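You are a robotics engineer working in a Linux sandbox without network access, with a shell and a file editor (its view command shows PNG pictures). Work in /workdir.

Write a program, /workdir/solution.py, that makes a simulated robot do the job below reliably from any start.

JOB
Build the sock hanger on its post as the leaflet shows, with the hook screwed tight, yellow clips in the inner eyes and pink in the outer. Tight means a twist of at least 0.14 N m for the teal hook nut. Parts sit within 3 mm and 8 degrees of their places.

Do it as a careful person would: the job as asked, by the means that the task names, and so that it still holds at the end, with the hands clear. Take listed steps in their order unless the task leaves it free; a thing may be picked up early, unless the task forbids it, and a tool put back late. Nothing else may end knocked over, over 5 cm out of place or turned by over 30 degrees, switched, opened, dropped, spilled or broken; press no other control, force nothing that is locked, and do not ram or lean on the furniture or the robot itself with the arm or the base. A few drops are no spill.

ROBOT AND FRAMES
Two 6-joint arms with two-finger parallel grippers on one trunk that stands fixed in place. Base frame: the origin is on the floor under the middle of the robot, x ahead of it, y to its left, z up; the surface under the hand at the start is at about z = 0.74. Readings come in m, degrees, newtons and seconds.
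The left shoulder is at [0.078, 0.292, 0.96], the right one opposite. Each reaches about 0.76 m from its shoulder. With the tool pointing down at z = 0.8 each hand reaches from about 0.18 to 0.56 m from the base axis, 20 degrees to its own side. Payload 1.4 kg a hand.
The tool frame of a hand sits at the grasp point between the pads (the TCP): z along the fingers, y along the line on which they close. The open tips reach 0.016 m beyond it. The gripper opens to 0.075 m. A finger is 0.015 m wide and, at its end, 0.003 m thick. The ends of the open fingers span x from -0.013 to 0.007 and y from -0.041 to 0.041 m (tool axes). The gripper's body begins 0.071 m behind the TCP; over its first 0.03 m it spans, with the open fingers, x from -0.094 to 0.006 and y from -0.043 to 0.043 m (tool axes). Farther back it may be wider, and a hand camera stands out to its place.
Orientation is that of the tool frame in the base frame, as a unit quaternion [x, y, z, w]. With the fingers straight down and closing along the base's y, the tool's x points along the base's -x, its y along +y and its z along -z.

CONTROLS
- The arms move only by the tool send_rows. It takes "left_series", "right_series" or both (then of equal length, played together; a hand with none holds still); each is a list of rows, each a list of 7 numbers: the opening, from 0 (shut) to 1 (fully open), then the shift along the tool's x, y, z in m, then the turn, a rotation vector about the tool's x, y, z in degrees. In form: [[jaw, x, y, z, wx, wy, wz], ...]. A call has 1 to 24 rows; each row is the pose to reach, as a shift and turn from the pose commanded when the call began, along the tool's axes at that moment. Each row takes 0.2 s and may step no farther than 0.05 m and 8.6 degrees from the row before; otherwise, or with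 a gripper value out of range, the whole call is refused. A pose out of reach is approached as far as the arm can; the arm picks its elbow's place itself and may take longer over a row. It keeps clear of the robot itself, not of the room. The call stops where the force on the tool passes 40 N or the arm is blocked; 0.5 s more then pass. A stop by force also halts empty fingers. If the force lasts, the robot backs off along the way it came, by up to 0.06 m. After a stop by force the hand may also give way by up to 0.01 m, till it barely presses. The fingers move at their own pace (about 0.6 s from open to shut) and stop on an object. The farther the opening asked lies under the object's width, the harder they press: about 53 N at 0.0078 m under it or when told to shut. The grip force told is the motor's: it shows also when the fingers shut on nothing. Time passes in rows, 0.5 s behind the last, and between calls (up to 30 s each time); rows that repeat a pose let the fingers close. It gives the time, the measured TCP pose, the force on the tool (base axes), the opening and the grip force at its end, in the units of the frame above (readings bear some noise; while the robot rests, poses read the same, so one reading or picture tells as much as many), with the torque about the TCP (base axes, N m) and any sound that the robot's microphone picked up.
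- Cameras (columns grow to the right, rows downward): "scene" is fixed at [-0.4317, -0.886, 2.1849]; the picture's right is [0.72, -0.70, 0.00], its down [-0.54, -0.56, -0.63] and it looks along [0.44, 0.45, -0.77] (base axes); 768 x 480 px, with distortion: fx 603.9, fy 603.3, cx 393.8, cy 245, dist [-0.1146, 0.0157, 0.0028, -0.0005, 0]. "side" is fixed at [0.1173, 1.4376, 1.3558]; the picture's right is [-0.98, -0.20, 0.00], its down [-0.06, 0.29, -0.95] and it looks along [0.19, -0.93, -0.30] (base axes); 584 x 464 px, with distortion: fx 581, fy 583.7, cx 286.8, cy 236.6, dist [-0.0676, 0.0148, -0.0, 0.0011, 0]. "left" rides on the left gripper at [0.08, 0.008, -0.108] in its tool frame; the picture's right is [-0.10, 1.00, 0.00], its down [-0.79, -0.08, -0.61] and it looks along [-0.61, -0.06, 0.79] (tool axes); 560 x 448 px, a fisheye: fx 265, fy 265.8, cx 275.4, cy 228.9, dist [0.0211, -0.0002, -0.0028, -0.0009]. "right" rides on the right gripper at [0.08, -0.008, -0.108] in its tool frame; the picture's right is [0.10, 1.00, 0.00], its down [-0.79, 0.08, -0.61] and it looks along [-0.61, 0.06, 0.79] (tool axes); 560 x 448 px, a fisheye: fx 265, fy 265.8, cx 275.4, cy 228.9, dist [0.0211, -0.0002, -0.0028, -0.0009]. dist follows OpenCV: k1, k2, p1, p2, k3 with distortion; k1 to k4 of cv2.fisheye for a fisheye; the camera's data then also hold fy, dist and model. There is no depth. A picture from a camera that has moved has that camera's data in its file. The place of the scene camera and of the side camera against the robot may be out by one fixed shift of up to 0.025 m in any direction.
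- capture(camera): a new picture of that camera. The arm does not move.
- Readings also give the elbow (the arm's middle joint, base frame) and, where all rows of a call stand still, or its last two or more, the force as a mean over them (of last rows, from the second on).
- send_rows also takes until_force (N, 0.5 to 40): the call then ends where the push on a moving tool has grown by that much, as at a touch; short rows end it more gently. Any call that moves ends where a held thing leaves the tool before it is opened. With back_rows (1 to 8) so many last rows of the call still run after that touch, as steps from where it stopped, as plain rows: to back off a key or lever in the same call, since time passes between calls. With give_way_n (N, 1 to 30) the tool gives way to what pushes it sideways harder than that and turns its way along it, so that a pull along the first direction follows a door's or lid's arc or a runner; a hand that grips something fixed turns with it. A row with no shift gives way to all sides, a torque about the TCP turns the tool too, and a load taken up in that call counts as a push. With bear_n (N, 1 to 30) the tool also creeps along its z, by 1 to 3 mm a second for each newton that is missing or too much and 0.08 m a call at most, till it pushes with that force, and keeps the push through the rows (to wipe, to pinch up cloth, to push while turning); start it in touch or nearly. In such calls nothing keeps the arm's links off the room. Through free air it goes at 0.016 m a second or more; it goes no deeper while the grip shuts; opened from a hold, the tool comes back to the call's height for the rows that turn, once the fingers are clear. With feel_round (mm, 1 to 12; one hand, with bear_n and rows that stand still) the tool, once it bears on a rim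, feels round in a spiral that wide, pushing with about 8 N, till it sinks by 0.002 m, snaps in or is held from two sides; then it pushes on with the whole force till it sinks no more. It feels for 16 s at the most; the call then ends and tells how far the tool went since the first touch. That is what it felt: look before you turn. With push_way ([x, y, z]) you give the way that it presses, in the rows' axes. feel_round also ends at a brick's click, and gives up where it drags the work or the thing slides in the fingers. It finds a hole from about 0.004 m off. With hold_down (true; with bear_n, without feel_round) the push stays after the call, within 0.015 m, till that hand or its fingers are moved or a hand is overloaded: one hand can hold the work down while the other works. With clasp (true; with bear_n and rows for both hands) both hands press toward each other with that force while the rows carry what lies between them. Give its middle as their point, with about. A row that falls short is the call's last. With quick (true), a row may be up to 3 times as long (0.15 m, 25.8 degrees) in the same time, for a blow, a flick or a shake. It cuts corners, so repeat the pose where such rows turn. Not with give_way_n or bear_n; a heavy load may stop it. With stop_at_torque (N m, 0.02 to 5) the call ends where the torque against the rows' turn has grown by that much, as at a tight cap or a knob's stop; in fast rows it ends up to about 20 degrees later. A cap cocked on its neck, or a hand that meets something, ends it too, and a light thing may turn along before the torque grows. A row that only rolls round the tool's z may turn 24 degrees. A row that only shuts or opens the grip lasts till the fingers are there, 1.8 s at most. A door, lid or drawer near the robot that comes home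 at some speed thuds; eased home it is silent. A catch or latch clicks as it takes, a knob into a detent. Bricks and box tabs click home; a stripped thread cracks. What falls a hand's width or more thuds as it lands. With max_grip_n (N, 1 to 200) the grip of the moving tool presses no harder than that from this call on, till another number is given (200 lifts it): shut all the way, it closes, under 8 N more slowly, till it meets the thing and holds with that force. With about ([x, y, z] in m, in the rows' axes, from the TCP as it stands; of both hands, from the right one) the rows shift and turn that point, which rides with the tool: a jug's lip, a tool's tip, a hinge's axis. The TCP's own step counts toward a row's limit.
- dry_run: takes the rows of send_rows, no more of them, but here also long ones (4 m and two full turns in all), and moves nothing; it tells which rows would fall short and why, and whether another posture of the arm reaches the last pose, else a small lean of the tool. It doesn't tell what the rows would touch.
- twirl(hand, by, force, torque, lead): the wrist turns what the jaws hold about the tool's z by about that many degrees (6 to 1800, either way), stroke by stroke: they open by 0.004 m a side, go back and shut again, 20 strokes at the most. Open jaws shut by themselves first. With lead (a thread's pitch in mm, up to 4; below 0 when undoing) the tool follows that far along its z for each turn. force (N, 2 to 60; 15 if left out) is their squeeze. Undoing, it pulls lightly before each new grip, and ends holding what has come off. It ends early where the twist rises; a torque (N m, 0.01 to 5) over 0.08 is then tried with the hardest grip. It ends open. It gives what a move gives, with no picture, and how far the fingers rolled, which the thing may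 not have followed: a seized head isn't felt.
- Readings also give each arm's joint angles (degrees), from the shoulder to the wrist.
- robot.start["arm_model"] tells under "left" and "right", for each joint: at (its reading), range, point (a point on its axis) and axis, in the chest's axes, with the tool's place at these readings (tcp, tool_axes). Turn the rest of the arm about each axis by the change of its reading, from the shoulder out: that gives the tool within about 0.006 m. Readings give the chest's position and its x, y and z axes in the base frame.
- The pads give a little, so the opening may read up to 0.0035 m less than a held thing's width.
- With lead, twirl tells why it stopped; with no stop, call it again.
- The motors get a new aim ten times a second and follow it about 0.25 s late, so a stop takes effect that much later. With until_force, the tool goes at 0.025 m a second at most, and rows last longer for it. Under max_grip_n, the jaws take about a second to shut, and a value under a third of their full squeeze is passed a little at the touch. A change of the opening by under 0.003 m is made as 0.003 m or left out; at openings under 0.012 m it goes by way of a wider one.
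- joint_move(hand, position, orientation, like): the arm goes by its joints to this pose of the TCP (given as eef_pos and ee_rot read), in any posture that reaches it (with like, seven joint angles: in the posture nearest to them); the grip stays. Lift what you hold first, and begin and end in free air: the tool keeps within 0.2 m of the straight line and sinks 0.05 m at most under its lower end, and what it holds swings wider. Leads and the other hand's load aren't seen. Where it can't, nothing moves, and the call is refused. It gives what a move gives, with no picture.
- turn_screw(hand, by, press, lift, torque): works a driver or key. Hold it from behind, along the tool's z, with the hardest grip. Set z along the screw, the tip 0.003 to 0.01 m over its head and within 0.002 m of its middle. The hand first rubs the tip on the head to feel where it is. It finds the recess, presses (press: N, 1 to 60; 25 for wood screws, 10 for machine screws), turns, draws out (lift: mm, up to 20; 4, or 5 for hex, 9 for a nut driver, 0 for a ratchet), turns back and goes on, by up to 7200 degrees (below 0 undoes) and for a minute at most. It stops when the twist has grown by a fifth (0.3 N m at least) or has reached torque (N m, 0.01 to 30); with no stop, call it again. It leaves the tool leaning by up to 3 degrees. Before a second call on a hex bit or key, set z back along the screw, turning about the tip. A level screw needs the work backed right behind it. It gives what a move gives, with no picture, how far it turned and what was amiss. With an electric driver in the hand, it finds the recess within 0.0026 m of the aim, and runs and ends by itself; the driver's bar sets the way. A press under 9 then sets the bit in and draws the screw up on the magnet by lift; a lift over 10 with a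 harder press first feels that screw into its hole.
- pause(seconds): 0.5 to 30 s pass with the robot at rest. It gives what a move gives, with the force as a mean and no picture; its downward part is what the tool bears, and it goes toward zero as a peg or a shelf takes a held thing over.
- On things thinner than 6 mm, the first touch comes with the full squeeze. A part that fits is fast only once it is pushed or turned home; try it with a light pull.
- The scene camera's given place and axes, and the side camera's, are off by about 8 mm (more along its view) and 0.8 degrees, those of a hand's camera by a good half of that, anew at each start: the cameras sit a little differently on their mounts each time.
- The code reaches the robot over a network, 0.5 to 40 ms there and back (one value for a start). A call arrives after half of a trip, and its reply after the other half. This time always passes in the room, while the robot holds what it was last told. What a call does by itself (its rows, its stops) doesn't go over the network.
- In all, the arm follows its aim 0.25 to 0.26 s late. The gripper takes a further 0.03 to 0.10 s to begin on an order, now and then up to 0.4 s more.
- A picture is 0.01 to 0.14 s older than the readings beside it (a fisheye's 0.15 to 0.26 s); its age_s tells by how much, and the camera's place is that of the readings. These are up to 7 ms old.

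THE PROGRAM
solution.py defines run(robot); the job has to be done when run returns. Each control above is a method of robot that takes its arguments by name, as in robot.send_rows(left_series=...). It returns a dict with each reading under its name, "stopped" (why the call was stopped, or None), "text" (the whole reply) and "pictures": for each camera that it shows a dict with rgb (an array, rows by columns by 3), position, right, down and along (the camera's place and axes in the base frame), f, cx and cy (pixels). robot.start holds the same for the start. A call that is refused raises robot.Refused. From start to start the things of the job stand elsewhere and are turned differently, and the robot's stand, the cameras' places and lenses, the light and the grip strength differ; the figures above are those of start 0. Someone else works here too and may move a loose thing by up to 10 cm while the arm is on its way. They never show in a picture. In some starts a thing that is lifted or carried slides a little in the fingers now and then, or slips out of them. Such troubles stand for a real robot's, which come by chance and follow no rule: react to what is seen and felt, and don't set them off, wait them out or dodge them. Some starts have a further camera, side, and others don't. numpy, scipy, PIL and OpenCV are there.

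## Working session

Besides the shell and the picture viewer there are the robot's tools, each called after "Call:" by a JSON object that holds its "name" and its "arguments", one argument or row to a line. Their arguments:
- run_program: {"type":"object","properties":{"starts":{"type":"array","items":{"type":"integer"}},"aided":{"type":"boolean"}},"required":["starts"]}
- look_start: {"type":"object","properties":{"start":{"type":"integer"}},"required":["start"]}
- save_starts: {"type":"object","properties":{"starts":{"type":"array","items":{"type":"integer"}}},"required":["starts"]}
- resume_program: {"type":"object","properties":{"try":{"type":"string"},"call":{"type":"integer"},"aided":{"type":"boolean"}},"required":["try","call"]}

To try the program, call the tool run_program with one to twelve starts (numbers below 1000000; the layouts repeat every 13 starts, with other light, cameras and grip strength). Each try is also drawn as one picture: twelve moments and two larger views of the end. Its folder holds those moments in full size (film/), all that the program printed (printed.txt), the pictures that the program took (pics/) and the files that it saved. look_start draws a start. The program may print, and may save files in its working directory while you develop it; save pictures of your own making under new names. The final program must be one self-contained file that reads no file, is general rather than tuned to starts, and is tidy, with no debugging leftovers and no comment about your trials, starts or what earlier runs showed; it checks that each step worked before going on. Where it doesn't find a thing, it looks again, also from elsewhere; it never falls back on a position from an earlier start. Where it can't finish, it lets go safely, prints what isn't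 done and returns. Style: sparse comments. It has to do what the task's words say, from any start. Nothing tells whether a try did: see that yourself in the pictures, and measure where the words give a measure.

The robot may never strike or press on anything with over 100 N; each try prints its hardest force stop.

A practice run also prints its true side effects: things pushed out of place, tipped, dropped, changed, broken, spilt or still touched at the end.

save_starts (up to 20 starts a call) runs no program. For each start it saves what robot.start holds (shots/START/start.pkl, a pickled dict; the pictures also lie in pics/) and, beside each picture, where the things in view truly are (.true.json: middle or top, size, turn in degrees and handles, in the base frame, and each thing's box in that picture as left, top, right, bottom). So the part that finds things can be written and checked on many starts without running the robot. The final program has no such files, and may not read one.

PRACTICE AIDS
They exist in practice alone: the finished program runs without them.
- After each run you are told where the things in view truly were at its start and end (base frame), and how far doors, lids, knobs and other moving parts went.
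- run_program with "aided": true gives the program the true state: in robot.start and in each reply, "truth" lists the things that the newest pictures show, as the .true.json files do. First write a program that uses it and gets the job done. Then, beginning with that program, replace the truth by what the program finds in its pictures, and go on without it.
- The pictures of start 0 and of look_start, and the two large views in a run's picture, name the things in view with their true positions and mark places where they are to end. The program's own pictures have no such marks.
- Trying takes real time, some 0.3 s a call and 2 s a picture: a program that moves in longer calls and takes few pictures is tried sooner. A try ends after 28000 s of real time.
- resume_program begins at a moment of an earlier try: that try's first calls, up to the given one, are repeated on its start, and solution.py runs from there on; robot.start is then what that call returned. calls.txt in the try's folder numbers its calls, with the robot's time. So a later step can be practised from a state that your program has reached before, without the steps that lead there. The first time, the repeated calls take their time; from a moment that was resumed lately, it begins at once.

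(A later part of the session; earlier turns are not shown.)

View /workdir/v/a.png

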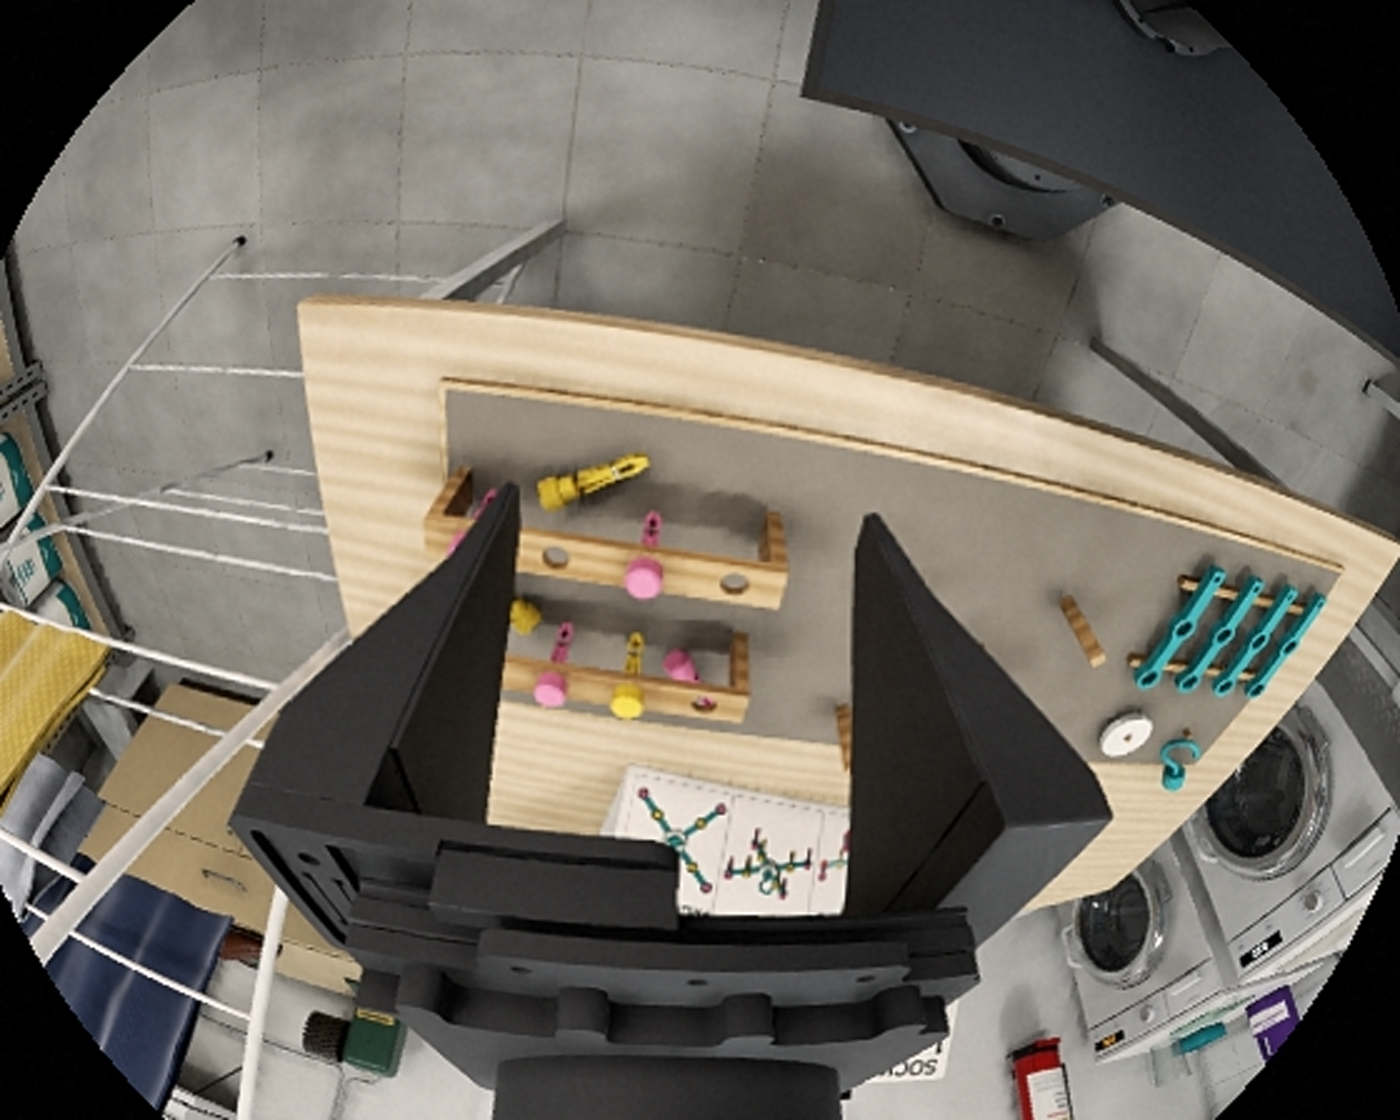

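View /workdir/v/b.png

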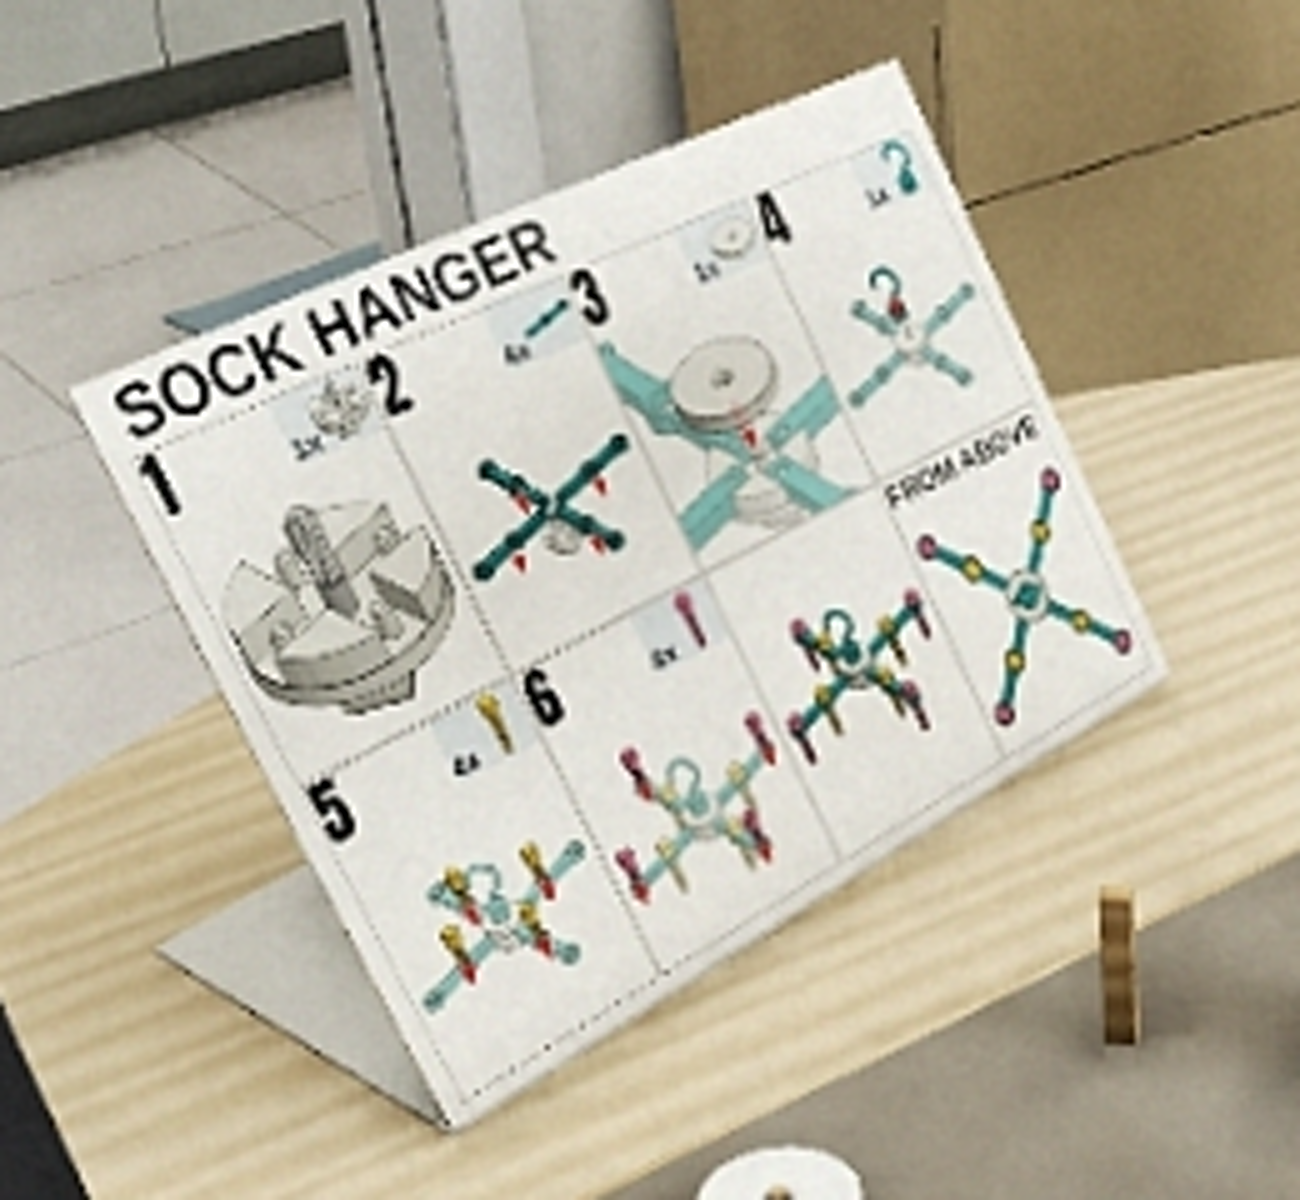

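View /workdir/runs/002_start2/pics/000_scene.png

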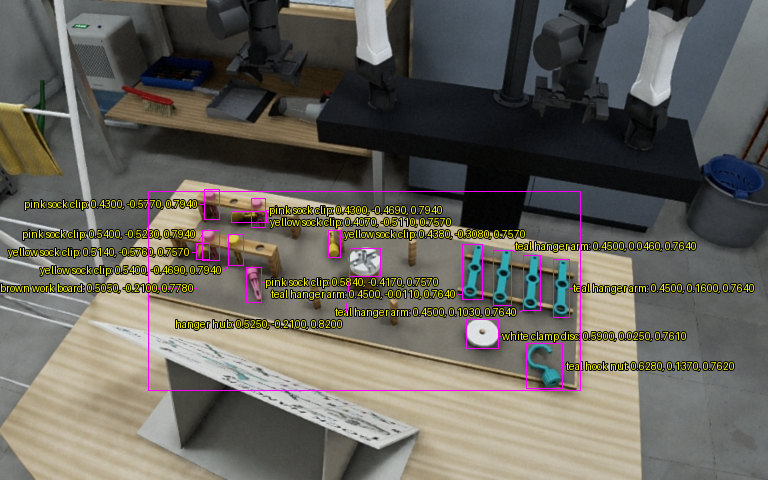

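```bash
cd /workdir; python3 -c "
import pickle,numpy as np
from scipy.spatial.transform import Rotation as Ro
np.set_printoptions(precision=4,suppress=True)
for s in [0,3,5]:
  st=pickle.load(open(f'shots/{s}/start.pkl','rb'))
  for h in ['left','right']:
    m=st['arm_model'][h]
    P=np.array(m['point']);A=np.array(m['axis']);tcp=np.array(m['tcp']);Rt=np.array(m['tool_axes']).T
    zero=np.array([0,0,0,0,0,90,0])
    for i in [6,5,4,3,1,0]:
        R=Ro.from_rotvec(A[i]*np.radians(zero[i]-m['at'][i])).as_matrix()
        P[i+1:]=(P[i+1:]-P[i])@R.T+P[i];A[i+1:]=A[i+1:]@R.T;tcp=R@(tcp-P[i])+P[i];Rt=R@Rt
    print(s,h);print(np.hstack([P,A]));print(tcp,Rt.ravel())
" | head -40
```

```text
0 left
[[ 0.06    0.3    -0.0409  0.      0.     -1.    ]
 [ 0.08    0.3     0.     -0.      1.      0.    ]
 [ 0.08    0.3     0.      0.      0.      0.    ]
 [ 0.08    0.2999  0.264  -0.      1.     -0.    ]
 [ 0.02    0.2999  0.509  -0.      1.     -0.    ]
 [-0.0195  0.3     0.5829 -1.     -0.0001 -0.0002]
 [ 0.0199  0.3001  0.6183  0.0002  0.0001 -1.    ]]
[0.064  0.3    0.7493] [ 1.      0.     -0.0002 -0.      1.     -0.0001  0.0002  0.0001  1.    ]
0 right
[[ 0.06   -0.3    -0.0409  0.      0.      1.    ]
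 [ 0.08   -0.3     0.     -0.      0.9999  0.    ]
 [ 0.08   -0.3     0.      0.      0.      0.    ]
 [ 0.08   -0.3     0.264  -0.      0.9999  0.    ]
 [ 0.02   -0.3     0.509  -0.      0.9999  0.    ]
 [-0.0194 -0.3001  0.5831  1.      0.0001 -0.0003]
 [ 0.0201 -0.3     0.6184  0.0003 -0.      1.    ]]
[ 0.0641 -0.3     0.7494] [ 1.     -0.0001  0.0003  0.0001  1.     -0.     -0.0003  0.      1.    ]
3 left
[[ 0.06    0.3    -0.0409  0.      0.     -1.    ]
 [ 0.08    0.3     0.      0.0001  1.      0.    ]
 [ 0.08    0.3     0.      0.      0.      0.    ]
 [ 0.08    0.3     0.264   0.0001  1.      0.    ]
 [ 0.02    0.3     0.509   0.0001  1.     -0.    ]
 [-0.0195  0.3     0.5831 -1.      0.0001 -0.0002]
 [ 0.0199  0.3     0.6183  0.0001 -0.     -1.    ]]
[0.0639 0.3    0.7493] [ 1.      0.0001 -0.0001 -0.0001  1.      0.      0.0002  0.      1.    ]
3 right
[[ 0.06   -0.3    -0.0409  0.      0.      1.    ]
 [ 0.08   -0.3     0.     -0.      1.      0.    ]
 [ 0.08   -0.3     0.      0.      0.      0.    ]
 [ 0.08   -0.2999  0.264  -0.      1.     -0.    ]
 [ 0.02   -0.2999  0.509  -0.      1.      0.    ]
 [-0.0195 -0.3     0.5829  1.      0.     -0.0002]
 [ 0.0201 -0.3     0.6182  0.0001  0.      1.    ]]
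[ 0.0641 -0.3     0.7493] [ 1.     -0.      0.0001  0.      1.      0.     -0.0001 -0.      1.    ]
5 left
[[ 0.06    0.3    -0.0409  0.      0.     -1.    ]
 [ 0.08    0.3     0.     -0.      1.      0.    ]
 [ 0.08    0.3     0.      0.      0.      0.    ]
```

Call:
{"name": "save_starts", "arguments": {
  "starts": [13,15,28,41,100,1002,5000,77777]
}}

```text
shots/13: start.pkl, pics/000_scene.true.json, pics/000_right.true.json, pics/000_left.true.json, pics/000_side.true.json
shots/15: start.pkl, pics/000_scene.true.json, pics/000_right.true.json, pics/000_left.true.json, pics/000_side.true.json
shots/28: start.pkl, pics/000_scene.true.json, pics/000_right.true.json, pics/000_left.true.json, pics/000_side.true.json
shots/41: start.pkl, pics/000_scene.true.json, pics/000_right.true.json, pics/000_left.true.json, pics/000_side.true.json
shots/100: start.pkl, pics/000_scene.true.json, pics/000_right.true.json, pics/000_left.true.json, pics/000_side.true.json
shots/1002: start.pkl, pics/000_scene.true.json, pics/000_right.true.json, pics/000_left.true.json, pics/000_side.true.json
shots/5000: start.pkl, pics/000_scene.true.json, pics/000_right.true.json, pics/000_left.true.json, pics/000_side.true.json
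shots/77777: start.pkl, pics/000_scene.true.json, pics/000_right.true.json, pics/000_left.true.json, pics/000_side.true.json
```

```bash
cd /workdir; python3 -c "
import json,glob,pickle
for s in [13,15,28,41,100,1002,5000,77777]:
    th={}
    for f in glob.glob(f'shots/{s}/pics/*.true.json'):
        for t in json.load(open(f))['things']:
            th[(t['name'],tuple(t['centre']))]=t
    st=pickle.load(open(f'shots/{s}/start.pkl','rb'))
    print('== start',s,s%13,list(st['pictures']),st['left_eef_pos'],st['right_eef_pos'],st['pictures']['left']['f'],st['pictures']['left']['dist'],st['pictures']['left']['rgb'].shape)
    for k in sorted(th):
        t=th[k]
        if t['tilt']>0 or 'board' in t['name']: print('   ',t['name'],t['centre'],t['yaw'],t['tilt'])
"; python3 -c "
import cv2,numpy as np
ims=[cv2.resize(cv2.imread(f'/workdir/shots/{s}/pics/000_left.png'),(420,336)) for s in [1,2,3,4,5,6,7,8,9,10,11,12,13,15,28,41,100,1002,5000,77777]]
cv2.imwrite('/workdir/v/a.png',np.vstack([np.hstack(ims[i:i+5]) for i in range(0,20,5)]))
"
```

```text
== start 13 0 ['scene', 'right', 'left', 'side'] [0.2959, 0.1523, 1.0261] [0.2861, -0.4252, 1.021] 265.0 [ 0.0211 -0.0002 -0.0028 -0.0009] (448, 560, 3)
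    brown work board [0.405, -0.16, 0.778] -90.0 0
    teal hook nut [0.466, 0.224, 0.759] 94.0 100
== start 15 2 ['scene', 'right', 'left', 'side'] [0.301, 0.1452, 1.0263] [0.2688, -0.4566, 1.0235] 265.0 [ 0.0211 -0.0002 -0.0028 -0.0009] (448, 560, 3)
    brown work board [0.505, -0.21, 0.778] -90.0 0
    pink sock clip [0.584, -0.417, 0.757] -55.0 83
    teal hook nut [0.628, 0.137, 0.762] -60.0 92
    yellow sock clip [0.407, -0.511, 0.757] 28.0 83
    yellow sock clip [0.438, -0.308, 0.757] 117.0 84
    yellow sock clip [0.514, -0.576, 0.757] 134.0 83
== start 28 2 ['scene', 'right', 'left', 'side'] [0.2495, 0.1119, 1.0259] [0.2685, -0.4567, 1.0231] 265.0 [ 0.0211 -0.0002 -0.0028 -0.0009] (448, 560, 3)
    brown work board [0.505, -0.21, 0.778] -90.0 0
    pink sock clip [0.584, -0.417, 0.757] -55.0 83
    teal hook nut [0.628, 0.137, 0.762] -60.0 92
    yellow sock clip [0.407, -0.511, 0.757] 28.0 83
    yellow sock clip [0.438, -0.308, 0.757] 117.0 84
    yellow sock clip [0.514, -0.576, 0.757] 134.0 83
== start 41 2 ['scene', 'right', 'left', 'side'] [0.2529, 0.1016, 1.0257] [0.2687, -0.4568, 1.0225] 265.0 [ 0.0211 -0.0002 -0.0028 -0.0009] (448, 560, 3)
    brown work board [0.505, -0.21, 0.778] -90.0 0
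    pink sock clip [0.584, -0.417, 0.757] -55.0 83
    teal hook nut [0.628, 0.137, 0.762] -60.0 92
    yellow sock clip [0.407, -0.511, 0.757] 28.0 83
    yellow sock clip [0.438, -0.308, 0.757] 117.0 84
    yellow sock clip [0.514, -0.576, 0.757] 134.0 83
== start 100 9 ['scene', 'right', 'left', 'side'] [0.2824, 0.1825, 1.0254] [0.3632, -0.4935, 0.8874] 265.0 [ 0.0211 -0.0002 -0.0028 -0.0009] (448, 560, 3)
    brown work board [0.455, -0.16, 0.778] -90.0 0
    pink sock clip [0.355, -0.422, 0.757] -127.0 83
    teal hook nut [0.52, 0.222, 0.759] 121.0 100
    yellow sock clip [0.454, -0.409, 0.757] 50.0 83
== start 1002 1 ['scene', 'right', 'left', 'side'] [0.2613, 0.0846, 1.0264] [0.2511, -0.475, 1.0229] 265.0 [ 0.0211 -0.0002 -0.0028 -0.0009] (448, 560, 3)
    brown work board [0.505, -0.26, 0.778] -90.0 0
    teal hook nut [0.388, 0.184, 0.753] -152.0 105
    yellow sock clip [0.414, -0.428, 0.794] 141.0 1
    yellow sock clip [0.566, -0.63, 0.757] -117.0 83
== start 5000 8 ['scene', 'right', 'left', 'side'] [0.2621, 0.0737, 1.0269] [0.2535, -0.4749, 1.0244] 265.0 [ 0.0211 -0.0002 -0.0028 -0.0009] (448, 560, 3)
    brown work board [0.505, -0.26, 0.778] -90.0 0
    pink sock clip [0.455, -0.513, 0.757] 151.0 83
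    teal hook nut [0.491, 0.168, 0.751] -87.0 96
    yellow sock clip [0.576, -0.541, 0.757] 55.0 83
== start 77777 11 ['scene', 'right', 'left', 'side'] [0.2904, 0.158, 1.0256] [0.3648, -0.4901, 0.8866] 265.0 [ 0.0211 -0.0002 -0.0028 -0.0009] (448, 560, 3)
    brown work board [0.455, -0.16, 0.778] -90.0 0
    pink sock clip [0.409, -0.419, 0.757] -107.0 83
    teal hook nut [0.621, 0.209, 0.752] -13.0 94
```

View /workdir/v/a.png

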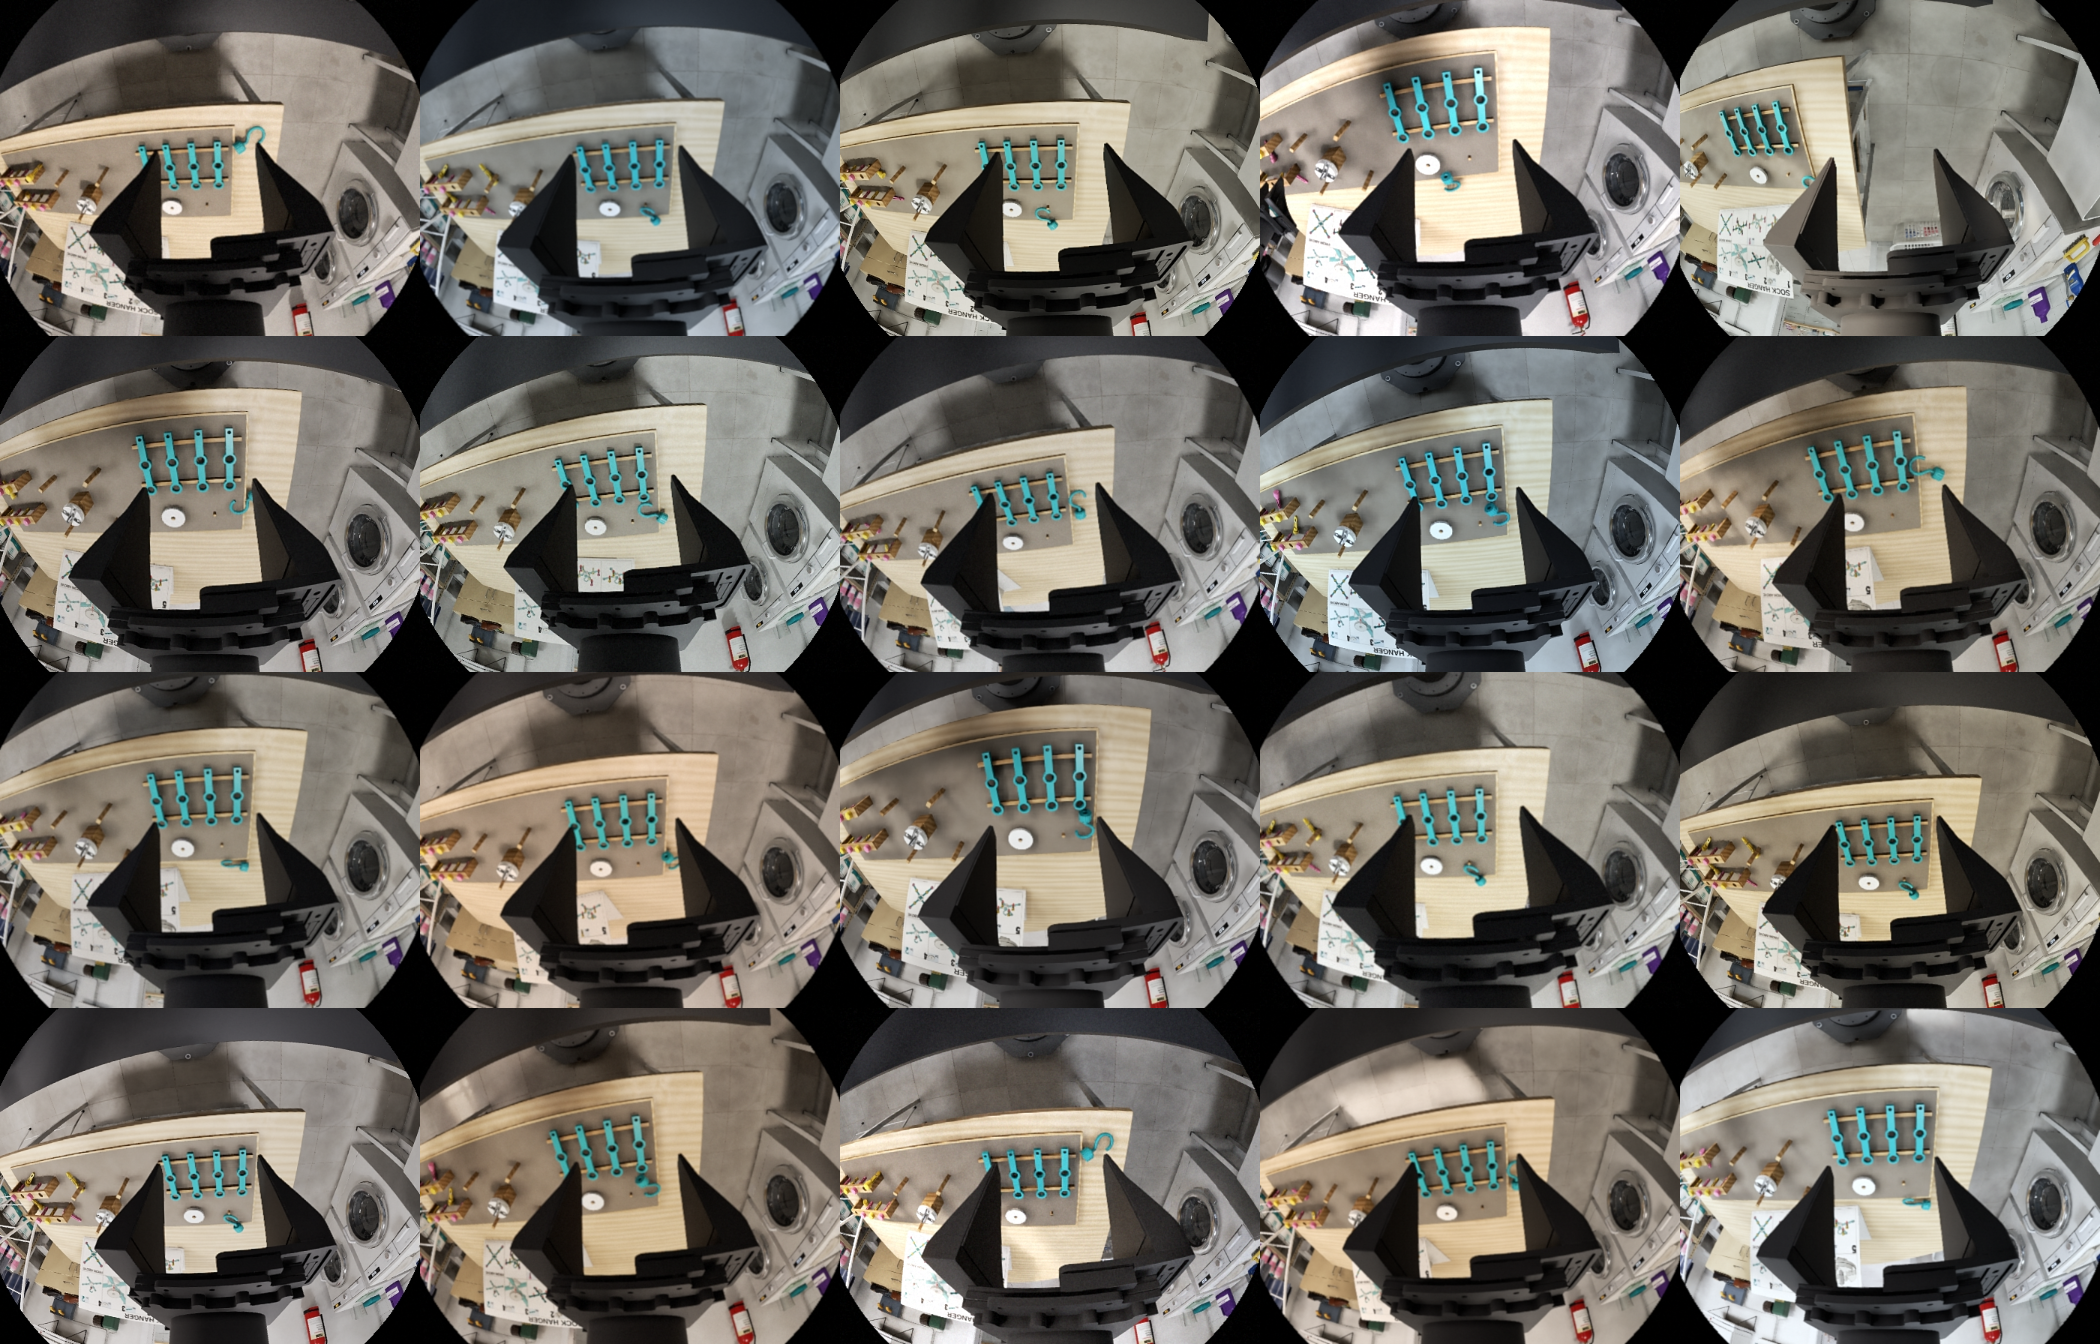

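```bash
cd /workdir; cat > solution.py <<'EOF'
import numpy as np, pickle, os, time, sys
from scipy.spatial.transform import Rotation as Ro
LOG=[]
def pose(r,h):
    T=np.eye(4);T[:3,:3]=Ro.from_quat(r[h+'_ee_rot']).as_matrix();T[:3,3]=r[h+'_eef_pos'];return T
def tool(p,head=0,pitch=0,roll=0):
    T=np.eye(4);T[:3,3]=p
    T[:3,:3]=Ro.from_euler('ZYX',[head,-pitch,roll],degrees=True).as_matrix()@np.diag([-1,1,-1.]);return T
def run(robot):
    print(os.getcwd(),os.listdir('.'),os.path.exists('/workdir/v'),sys.version,os.cpu_count())
    print([a for a in dir(robot) if not a.startswith('_')])
    cmd={h:pose(robot.start,h) for h in('left','right')}
    jaw={'left':1,'right':1}
    def go(h,T,j=None,tag=''):
        if j is not None: jaw[h]=j
        D=np.linalg.inv(cmd[h])@T
        w=Ro.from_matrix(D[:3,:3]).as_rotvec(degrees=True)
        n=int(max(2,np.ceil(np.linalg.norm(D[:3,3])/.03),np.ceil(np.linalg.norm(w)/7)))
        rows=[[jaw[h]]+list(D[:3,3]*k/n)+list(w*k/n) for k in list(range(1,n+1))+[n]*min(3,24-n)]
        t=time.time()
        r=robot.send_rows(**{h+'_series':rows})
        cmd[h]=T
        E=pose(r,h)
        print(tag,h,'rt %.2f'%(time.time()-t),r['t'],r['stopped'],'err',np.round((E[:3,3]-T[:3,3])*1000,1),np.round(Ro.from_matrix(E[:3,:3]@T[:3,:3].T).as_rotvec(degrees=True),2),r[h+'_contact_force'],r[h+'_torque'],r[h+'_joint angles'],list(r['pictures']))
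        t=time.time()
        c=robot.capture(camera=h)
        if len(LOG)==0: print(r['text'],'\n--\n',c['text'],list(c),time.time()-t)
        LOG.append(dict(h=h,cmd=T,r={k:v for k,v in r.items() if k!='pictures'},c=c,tag=tag))
    go('right',tool([.37,-.45,.98]))
    go('right',tool([.40,-.25,.98]))
    go('right',tool([.42,-.16,.93]))
    go('right',tool([.45,-.16,.885]))
    go('right',tool([.43,-.16,.885],45))
    go('right',tool([.43,-.16,.885],-45))
    go('right',tool([.41,-.16,.89],0,30))
    go('right',tool([.41,-.16,.89],0,30),0)
    go('right',tool([.41,-.16,.89],0,30),.3)
    go('right',tool([.40,-.16,.95],0,0),1)
    go('right',tool([.40,-.42,.92],0,0))
    go('right',tool([.42,-.42,.87],0,20))
    go('right',tool([.40,-.42,.88],-80,0))
    go('right',tool([.40,-.42,.88],-80,30))
    go('right',tool([.33,-.45,1.0],0,0))
    go('left',tool([.36,.13,.92]))
    go('left',tool([.36,.13,.83]))
    go('left',tool([.36,.13,.80]))
    go('left',tool([.48,.09,.81],0,10))
    go('left',tool([.47,.09,.81],0,35))
    go('left',tool([.48,.22,.81],0,10))
    go('left',tool([.47,.22,.81],60,0))
    go('left',tool([.47,.22,.81],-60,20))
    go('left',tool([.42,.0,.90],-50,30))
    go('left',tool([.42,-.13,.89],-50,40))
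    pickle.dump(LOG,open('log.pkl','wb'))
EOF
```

```text
(no output)
```

Call:
{"name": "run_program", "arguments": {
  "starts": [0]
}}

```text
start 0: the program ran to its end; ended at 63 s after 50 calls; force stops 0; side effects: none; picture: runs/004_start0/film.png
truly, at the start (base frame, m): teal hanger arm middle [0.35, 0.21, 0.764], turned 0.0 degrees; yellow sock clip middle [0.33, -0.365, 0.794], turned -90.0 degrees; pink sock clip middle [0.33, -0.419, 0.794], turned -90.0 degrees; teal hanger arm middle [0.35, 0.153, 0.764], turned 0.0 degrees; yellow sock clip middle [0.33, -0.473, 0.794], turned -90.0 degrees; pink sock clip middle [0.33, -0.527, 0.794], turned -90.0 degrees; teal hanger arm middle [0.35, 0.096, 0.764], turned 0.0 degrees; yellow sock clip middle [0.44, -0.419, 0.794], turned -90.0 degrees; pink sock clip middle [0.44, -0.365, 0.794], turned -90.0 degrees; teal hanger arm middle [0.35, 0.039, 0.764], turned 0.0 degrees; yellow sock clip middle [0.44, -0.527, 0.794], turned -90.0 degrees; pink sock clip middle [0.44, -0.473, 0.794], turned -90.0 degrees; white clamp disc middle [0.49, 0.075, 0.761], turned -90.0 degrees; teal hook nut middle [0.466, 0.224, 0.759], turned 94.0 degrees; hanger hub middle [0.425, -0.16, 0.82], turned -90.0 degrees; brown work board middle [0.405, -0.16, 0.778], turned -90.0 degrees
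truly, at the end (base frame, m): teal hanger arm middle [0.35, 0.21, 0.764], turned 0.0 degrees; yellow sock clip middle [0.33, -0.365, 0.794], turned -90.0 degrees; pink sock clip middle [0.33, -0.419, 0.794], turned -90.0 degrees; teal hanger arm middle [0.35, 0.153, 0.764], turned 0.0 degrees; yellow sock clip middle [0.33, -0.473, 0.794], turned -90.0 degrees; pink sock clip middle [0.33, -0.527, 0.794], turned -90.0 degrees; teal hanger arm middle [0.35, 0.096, 0.764], turned 0.0 degrees; yellow sock clip middle [0.44, -0.419, 0.794], turned -90.0 degrees; pink sock clip middle [0.44, -0.365, 0.794], turned -90.0 degrees; teal hanger arm middle [0.35, 0.039, 0.764], turned 0.0 degrees; yellow sock clip middle [0.44, -0.527, 0.794], turned -90.0 degrees; pink sock clip middle [0.44, -0.473, 0.794], turned -90.0 degrees; white clamp disc middle [0.49, 0.075, 0.761], turned -90.0 degrees; teal hook nut middle [0.466, 0.224, 0.759], turned 94.0 degrees; hanger hub middle [0.425, -0.16, 0.82], turned -90.0 degrees; brown work board middle [0.405, -0.16, 0.778], turned -90.0 degrees
truly, parts that move: teal gift box left lid wing turns from 90 (shut) to 0 (open) degrees: 0 at the start, 0 to 0 on the way, 0 at the end; teal gift box lid turns from 90 (shut) to 0 (open) degrees: -0 at the start, -0 to -0 on the way, -0 at the end
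e err [-0.2 -0.5 -3.9] [ 0.06  0.68 -0.22] [1.8, 1.0, 0.5] [-0.01, 0.03, -0.05] [24.5, 11.4, 0.0, 115.8, 25.8, 101.8, 21.9] []
 right rt 2.59 23.3 None err [-0.7 -0.3  0.4] [-0.23 -1.15 -0.34] [-4.0, -0.7, -1.8] [0.01, -0.04, -0.05] [20.2, 29.9, 0.0, 73.2, 75.9, 90.5, 20.6] []
 right rt 3.31 26.2 None err [-4.7 -0.9  3.4] [-0.8   0.34 -0.46] [-2.3, 0.2, -0.1] [-0.02, 0.02, -0.01] [-17.4, 29.0, 0.0, 81.1, 70.0, 90.8, -16.9] []
 right rt 2.82 28.0 None err [-1.8  0.7 -3.6] [-0.03  1.11 -0.47] [3.2, -0.4, -0.6] [-0.02, 0.04, -0.04] [-19.0, 20.3, 0.0, 106.6, 35.1, 84.1, -17.6] []
 right rt 4.70 31.6 None err [0.4 0.1 1.3] [-0.62 -0.38  0.71] [-2.4, 2.3, -0.4] [-0.02, -0.03, 0.05] [-24.9, 27.2, 0.0, 93.3, 58.9, 90.4, 54.4] []
 right rt 2.14 33.8 None err [-1.3  0.9 -3.3] [0.61 1.02 0.5 ] [3.9, -0.5, 0.8] [0.05, 0.04, 0.02] [-12.9, 16.4, 0.0, 110.1, 41.7, 117.0, 63.5] []
 right rt 4.82 37.6 None err [-0.6 -0.5 -1.3] [-0.57 -0.46 -0.23] [-3.1, 1.5, -2.0] [-0.05, 0.01, -0.02] [-25.5, 16.2, 0.0, 81.7, 81.4, 90.4, -25.3] []
 left rt 2.72 39.8 None err [-3.8  4.2  2.4] [ 0.46  0.11 -0.23] [-2.9, 1.7, 0.2] [0.07, 0.02, -0.03] [26.2, 24.7, 0.0, 87.5, 68.1, 90.4, 26.0] []
 left rt 2.25 41.8 None err [2.6 0.  6.6] [ 0.23 -0.69 -0.23] [0.4, -0.1, 2.0] [0.06, 0.0, -0.02] [26.3, 31.0, 0.0, 98.3, 50.2, 90.4, 26.1] []
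 left rt 1.99 43.4 None err [ 2.1 -0.1  5.9] [ 0.23 -0.57 -0.23] [-0.8, 0.0, 1.3] [0.02, -0.01, -0.02] [26.4, 34.2, 0.0, 101.0, 44.3, 90.4, 26.2] []
 left rt 2.29 45.6 None err [-0.5 -3.9  3.4] [-0.94 -0.55  0.26] [-4.6, 1.6, 0.9] [-0.07, -0.02, 0.0] [26.0, 51.1, 0.0, 68.3, 50.7, 93.9, 26.0] []
 left rt 1.96 47.5 None err [-1.5  1.1 -7.7] [-0.03  1.17  0.11] [2.9, -0.9, -1.0] [-0.02, 0.03, -0.04] [30.7, 34.4, 0.0, 105.4, 10.3, 106.6, 26.4] []
 left rt 2.89 49.7 None err [0.9 1.3 3.2] [ 0.19 -1.02  0.48] [-3.3, 0.6, 0.1] [0.05, -0.01, 0.04] [10.4, 41.4, 0.0, 85.9, 42.0, 92.2, 10.6] []
 left rt 3.94 52.7 None err [ 6.6 -0.1  4.2] [ 0.5  -1.56 -0.92] [0.7, -0.5, 0.5] [0.01, -0.06, -0.02] [5.8, 43.6, 0.0, 82.6, 52.4, 90.6, 64.9] []
 left rt 5.26 57.5 None err [ 0.6  2.3 -5.8] [0.8  0.75 0.8 ] [2.1, -0.5, -1.1] [0.05, 0.02, 0.01] [9.4, 36.1, 0.0, 97.3, 34.3, 75.5, -48.2] []
 left rt 2.60 60.5 None err [-3.8  1.1 -7.3] [ 0.2   0.85 -0.52] [0.1, -0.1, -0.9] [-0.06, -0.02, -0.06] [38.7, 28.3, 0.0, 91.2, 31.8, 83.8, -10.0] []
 left rt 2.82 62.7 None err [-4.8  3.8  0.9] [ 0.19  0.52 -0.4 ] [-2.9, 2.6, 0.3] [0.03, 0.06, -0.04] [50.0, 40.2, 0.0, 76.7, 23.6, 89.5, -0.2] []
```

```bash
cd /workdir; ls runs/004_start0 runs/004_start0/pics | head -70; head -c 4500 runs/004_start0/printed.txt; head -5 runs/004_start0/calls.txt
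```

```text
runs/004_start0:
calls.txt
film
film.png
log.pkl
pics
printed.txt
solution.py

runs/004_start0/pics:
000_left.json
000_left.png
000_right.json
000_right.png
000_scene.json
000_scene.png
000_side.json
000_side.png
002_right.json
002_right.png
004_right.json
004_right.png
007_right.json
007_right.png
009_right.json
009_right.png
011_right.json
011_right.png
014_right.json
014_right.png
016_right.json
016_right.png
018_right.json
018_right.png
021_right.json
021_right.png
023_right.json
023_right.png
026_right.json
026_right.png
028_right.json
028_right.png
031_right.json
031_right.png
033_right.json
033_right.png
036_right.json
036_right.png
038_left.json
038_left.png
040_left.json
040_left.png
043_left.json
043_left.png
045_left.json
045_left.png
047_left.json
047_left.png
050_left.json
050_left.png
052_left.json
052_left.png
055_left.json
055_left.png
057_left.json
057_left.png
060_left.json
060_left.png
/workdir/runs/004_start0 ['.link', 'solution.py', 'printed.txt', 'pics'] True 3.13.15 (main, Aug  5 2026, 12:25:43) [GCC 15.3.0] 2
['Refused', 'start']
 right rt 2.39 2.0 None err [-1.3 -3.5 -6. ] [-0.34  0.8   0.46] [-0.8, 0.1, -2.4] [-0.04, -0.04, 0.03] [-23.2, 25.9, 0.0, 74.2, 80.5, 90.6, -23.7] []
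t: 2.0
left_eef_pos: [0.2856, 0.178, 1.0251]
left_ee_rot: [0.002, 1.0, 0.003, 0.007]
left_contact_force: [1.0, -0.3, -0.8]
left_mean force: [-0.07, -0.12, -0.31]
left_torque: [0.0, -0.03, -0.01]
left_width: 0.0749
left_grip_force: 0.0
left_joint angles: [24.8, 5.4, 0.0, 88.5, 85.5, 90.6, 24.5]
left_elbow: [0.1011, 0.2808, 1.223]
right_eef_pos: [0.3687, -0.4535, 0.974]
right_ee_rot: [-0.004, 1.0, -0.003, -0.007]
right_contact_force: [-0.8, 0.1, -2.4]
right_mean force: [-1.38, 0.28, -2.06]
right_torque: [-0.04, -0.04, 0.03]
right_width: 0.0749
right_grip_force: 0.0
right_joint angles: [-23.2, 25.9, 0.0, 74.2, 80.5, 90.6, -23.7]
right_elbow: [0.184, -0.3527, 1.1968]
right joints allow a turn about the tool's z of: [150.0, -90.0]
chest position: [-0.0001, 0.0, 0.96]
chest axes: [[1.0, 0.0, 0.0], [0.0, 1.0, 0.0], [0.0, 0.0, 1.0]] 
--
 taken ['stopped', 'text', 'taken', 'pictures'] 0.8161616325378418
 right rt 2.62 4.5 None err [-0.4  0.  -1.1] [-0.11 -0.46  0.46] [-3.2, -0.1, -2.2] [-0.02, -0.05, 0.04] [7.6, 25.5, 0.0, 73.5, 80.6, 90.2, 7.1] []
 right rt 2.70 6.5 None err [-4.1 -3.1  1.2] [-0.23  0.57  0.46] [-3.3, -0.6, -1.6] [-0.01, 0.01, 0.02] [19.0, 35.5, 0.0, 69.2, 76.0, 90.1, 18.5] []
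 right rt 1.68 8.1 None err [-4.  -0.8  3.7] [-0.23  0.34 -0.23] [-4.2, -1.0, 0.4] [0.01, 0.02, -0.05] [18.0, 43.8, 0.0, 65.0, 71.7, 90.1, 18.1] []
 right rt 4.22 10.7 None err [-0.8 -1.9 -5.2] [-0.59  1.12 -0.8 ] [3.7, 1.7, 0.5] [-0.02, 0.04, -0.01] [22.9, 40.4, 0.0, 72.9, 67.9, 90.0, -21.4] []
 right rt 3.79 14.5 None err [-1.6  0.4 -5.2] [-0.33  1.    0.69] [4.0, 1.1, 0.7] [-0.02, 0.03, 0.03] [15.4, 35.4, 0.0, 81.0, 64.6, 90.1, 59.7] []
 right rt 4.02 17.3 None err [-0.1 -0.1 -3.6] [ 0.12  0.68 -0.44] [2.2, 0.7, -0.2] [-0.01, 0.05, -0.03] [24.5, 11.4, 0.0, 115.7, 25.9, 101.8, 22.1] []
 right rt 2.53 19.3 None err [-0.1 -0.6 -3.9] [ 0.06  0.68 -0.22] [1.3, 0.8, -1.1] [-0.02, -0.02, -0.04] [24.4, 11.4, 0.0, 115.8, 25.8, 101.8, 21.9] []
 right rt 2.14 21.1 None err [-0.2 -0.5 -3.9] [ 0.06  0.68 -0.22] [1.8, 1.0, 0.5] [-0.01, 0.03, -0.05] [24.5, 11.4, 0.0, 115.8, 25.8, 101.8, 21.9] []
 right rt 2.59 23.3 None err [-0.7 -0.3  0.4] [-0.23 -1.15 -0.34] [-4.0, -0.7, -1.8] [0.01, -0.04, -0.05] [20.2, 29.9, 0.0, 73.2, 75.9, 90.5, 20.6] []
 right rt 3.31 26.2 None err [-4.7 -0.9  3.4] [-0.8   0.34 -0.46] [-2.3, 0.2, -0.1] [-0.02, 0.02, -0.01] [-17.4, 29.0, 0.0, 81.1, 70.0, 90.8, -16.9] []
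 right rt 2.82 28.0 None err [-1.8  0.7 -3.6] [-0.03  1.11 -0.47] [3.2, -0.4, -0.6] [-0.02, 0.04, -0.04] [-19.0, 20.3, 0.0, 106.6, 35.1, 84.1, -17.6] []
 right rt 4.70 31.6 None err [0.4 0.1 1.3] [-0.62 -0.38  0.71] [-2.4, 2.3, -0.4] [-0.02, -0.03, 0.05] [-24.9, 27.2, 0.0, 93.3, 58.9, 90.4, 54.4] []
 right rt 2.14 33.8 None err [-1.3  0.9 -3.3] [0.61 1.02 0.5 ] [3.9, -0.5, 0.8] [0.05, 0.04, 0.02] [-12.9, 16.4, 0.0, 110.1, 41.7, 117.0, 63.5] []
 right rt 4.82 37.6 None err [-0.6 -0.5 -1.3] [-0.57 -0.46 -0.23] [-3.1, 1.5, -2.0] [-0.05, 0.01, -0.02] [-25.5, 16.2, 0.0, 81.7, 81.4, 90.4, -25.3] []
 left rt 2.72 39.8 None err [-3.8  4.2  2.4] [ 0.46  0.11 -0.23] [-2.9, 1.7, 0.2] [0.07, 0.02, -0.03] [26.2, 24.7, 0.0, 87.5, 68.1, 90.4, 26.0] []
 left rt 2.25 41.8 None err [2.6 0.  6.6] [ 0.23 -0.69 -0.23] [0.4, -0.1, 2.0] [0.06, 0.0, -0.02] [26.3, 31.0, 0.0, 98.3, 50.2, 90.4, 26.1] []
 left rt 1.99 43.4 None err [ 2.1 -0.1  5.9] [ 0.23 -0.57 -0.23] [-0.8, 0.0, 1.3] [0.02, -0.01, -0.02] [26.4, 34.2, 0.0, 101.0, 44.3, 90.4, 26.2] []
 left rt 2.29 45.6 None err [-0.5 -3.9  3.4] [-0.94 -0.55  0.26] [-4.6, 1.6, 0.9] [-0.07, -0.02, 0.0] [26.0, 51.1, 0.0, 68.3, 50.7, 93.9, 26.0] []
 left rt 1.96 47.5 None err [-1.5  1.1 -7.7] [-0.03  1.17  0.11] [2.9, -0.9, -1.0] [-0.02, 0.03, -0.04] [30.7, 34.4, 0.0, 105.4, 10.3, 106.6, 26.4] []
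 left rt 2.89 49.7 None err [0.9 1.3 3.2] [ 0.19 -1.02  0.48] [-3.3, 0.6, 0.1] [0.05, -0.01, 0.04] [10.4, 41.4, 0.0, 85.9, 42.0, 92.2, 10.6] []
 left rt 3.94 52.7 None err [ 6.6 -0.1  4.2] [ 0.5  -1.56 -0.92] [0.7, -0.5, 0.5] [0.01, -0.06, -0.02] [5.8, 43.6, 0.0, 82.6, 52.4, 90.6, 64.9] []
 left rt 5.26 57.5 None err [ 0.6  2.3 -5.8] [0.8  0.75 0.8 ] [2.1, -0.5, -1.1] [0.05, 0.02, 0.01] [9.4, 36.1, 0.0, 97.3, 34.3, 75.5, -48.2] []
 left rt 2.60 60.5 N1 2.0 s send_rows
2 2.0 s capture
3 4.5 s send_rows
4 4.6 s capture
5 6.5 s send_rows
```

```bash
cd /workdir; cat > mont.py <<'EOF'
import cv2,sys,glob,numpy as np,os
def mont(files,out,cols=3,scale=1.0,crop=None):
    ims=[]
    for f in files:
        im=cv2.imread(f) if isinstance(f,str) else f
        if crop: im=im[crop[1]:crop[3],crop[0]:crop[2]]
        im=cv2.resize(im,None,fx=scale,fy=scale,interpolation=cv2.INTER_CUBIC if scale>1 else cv2.INTER_AREA)
        if isinstance(f,str): cv2.putText(im,os.path.basename(f)[:-4],(4,16),0,.55,(0,0,255),2)
        ims.append(im)
    H=max(i.shape[0] for i in ims);W=max(i.shape[1] for i in ims)
    ims=[np.pad(i,((0,H-i.shape[0]),(0,W-i.shape[1]),(0,0))) for i in ims]
    while len(ims)%cols: ims.append(np.zeros_like(ims[0]))
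    cv2.imwrite(out,np.vstack([np.hstack(ims[i:i+cols]) for i in range(0,len(ims),cols)]))
if __name__=='__main__':
    mont(sys.argv[3:],'/workdir/v/a.png',int(sys.argv[1]),float(sys.argv[2]))
EOF
python3 mont.py 3 1.1 runs/004_start0/pics/0{04,07,09,11,14,16,18,21,26,28,31,33}_right.png; cp v/a.png v/b.png;  python3 mont.py 3 1.1 runs/004_start0/pics/0{38,40,43,45,47,50,52,55,60}_left.png
```

```text
(no output)
```

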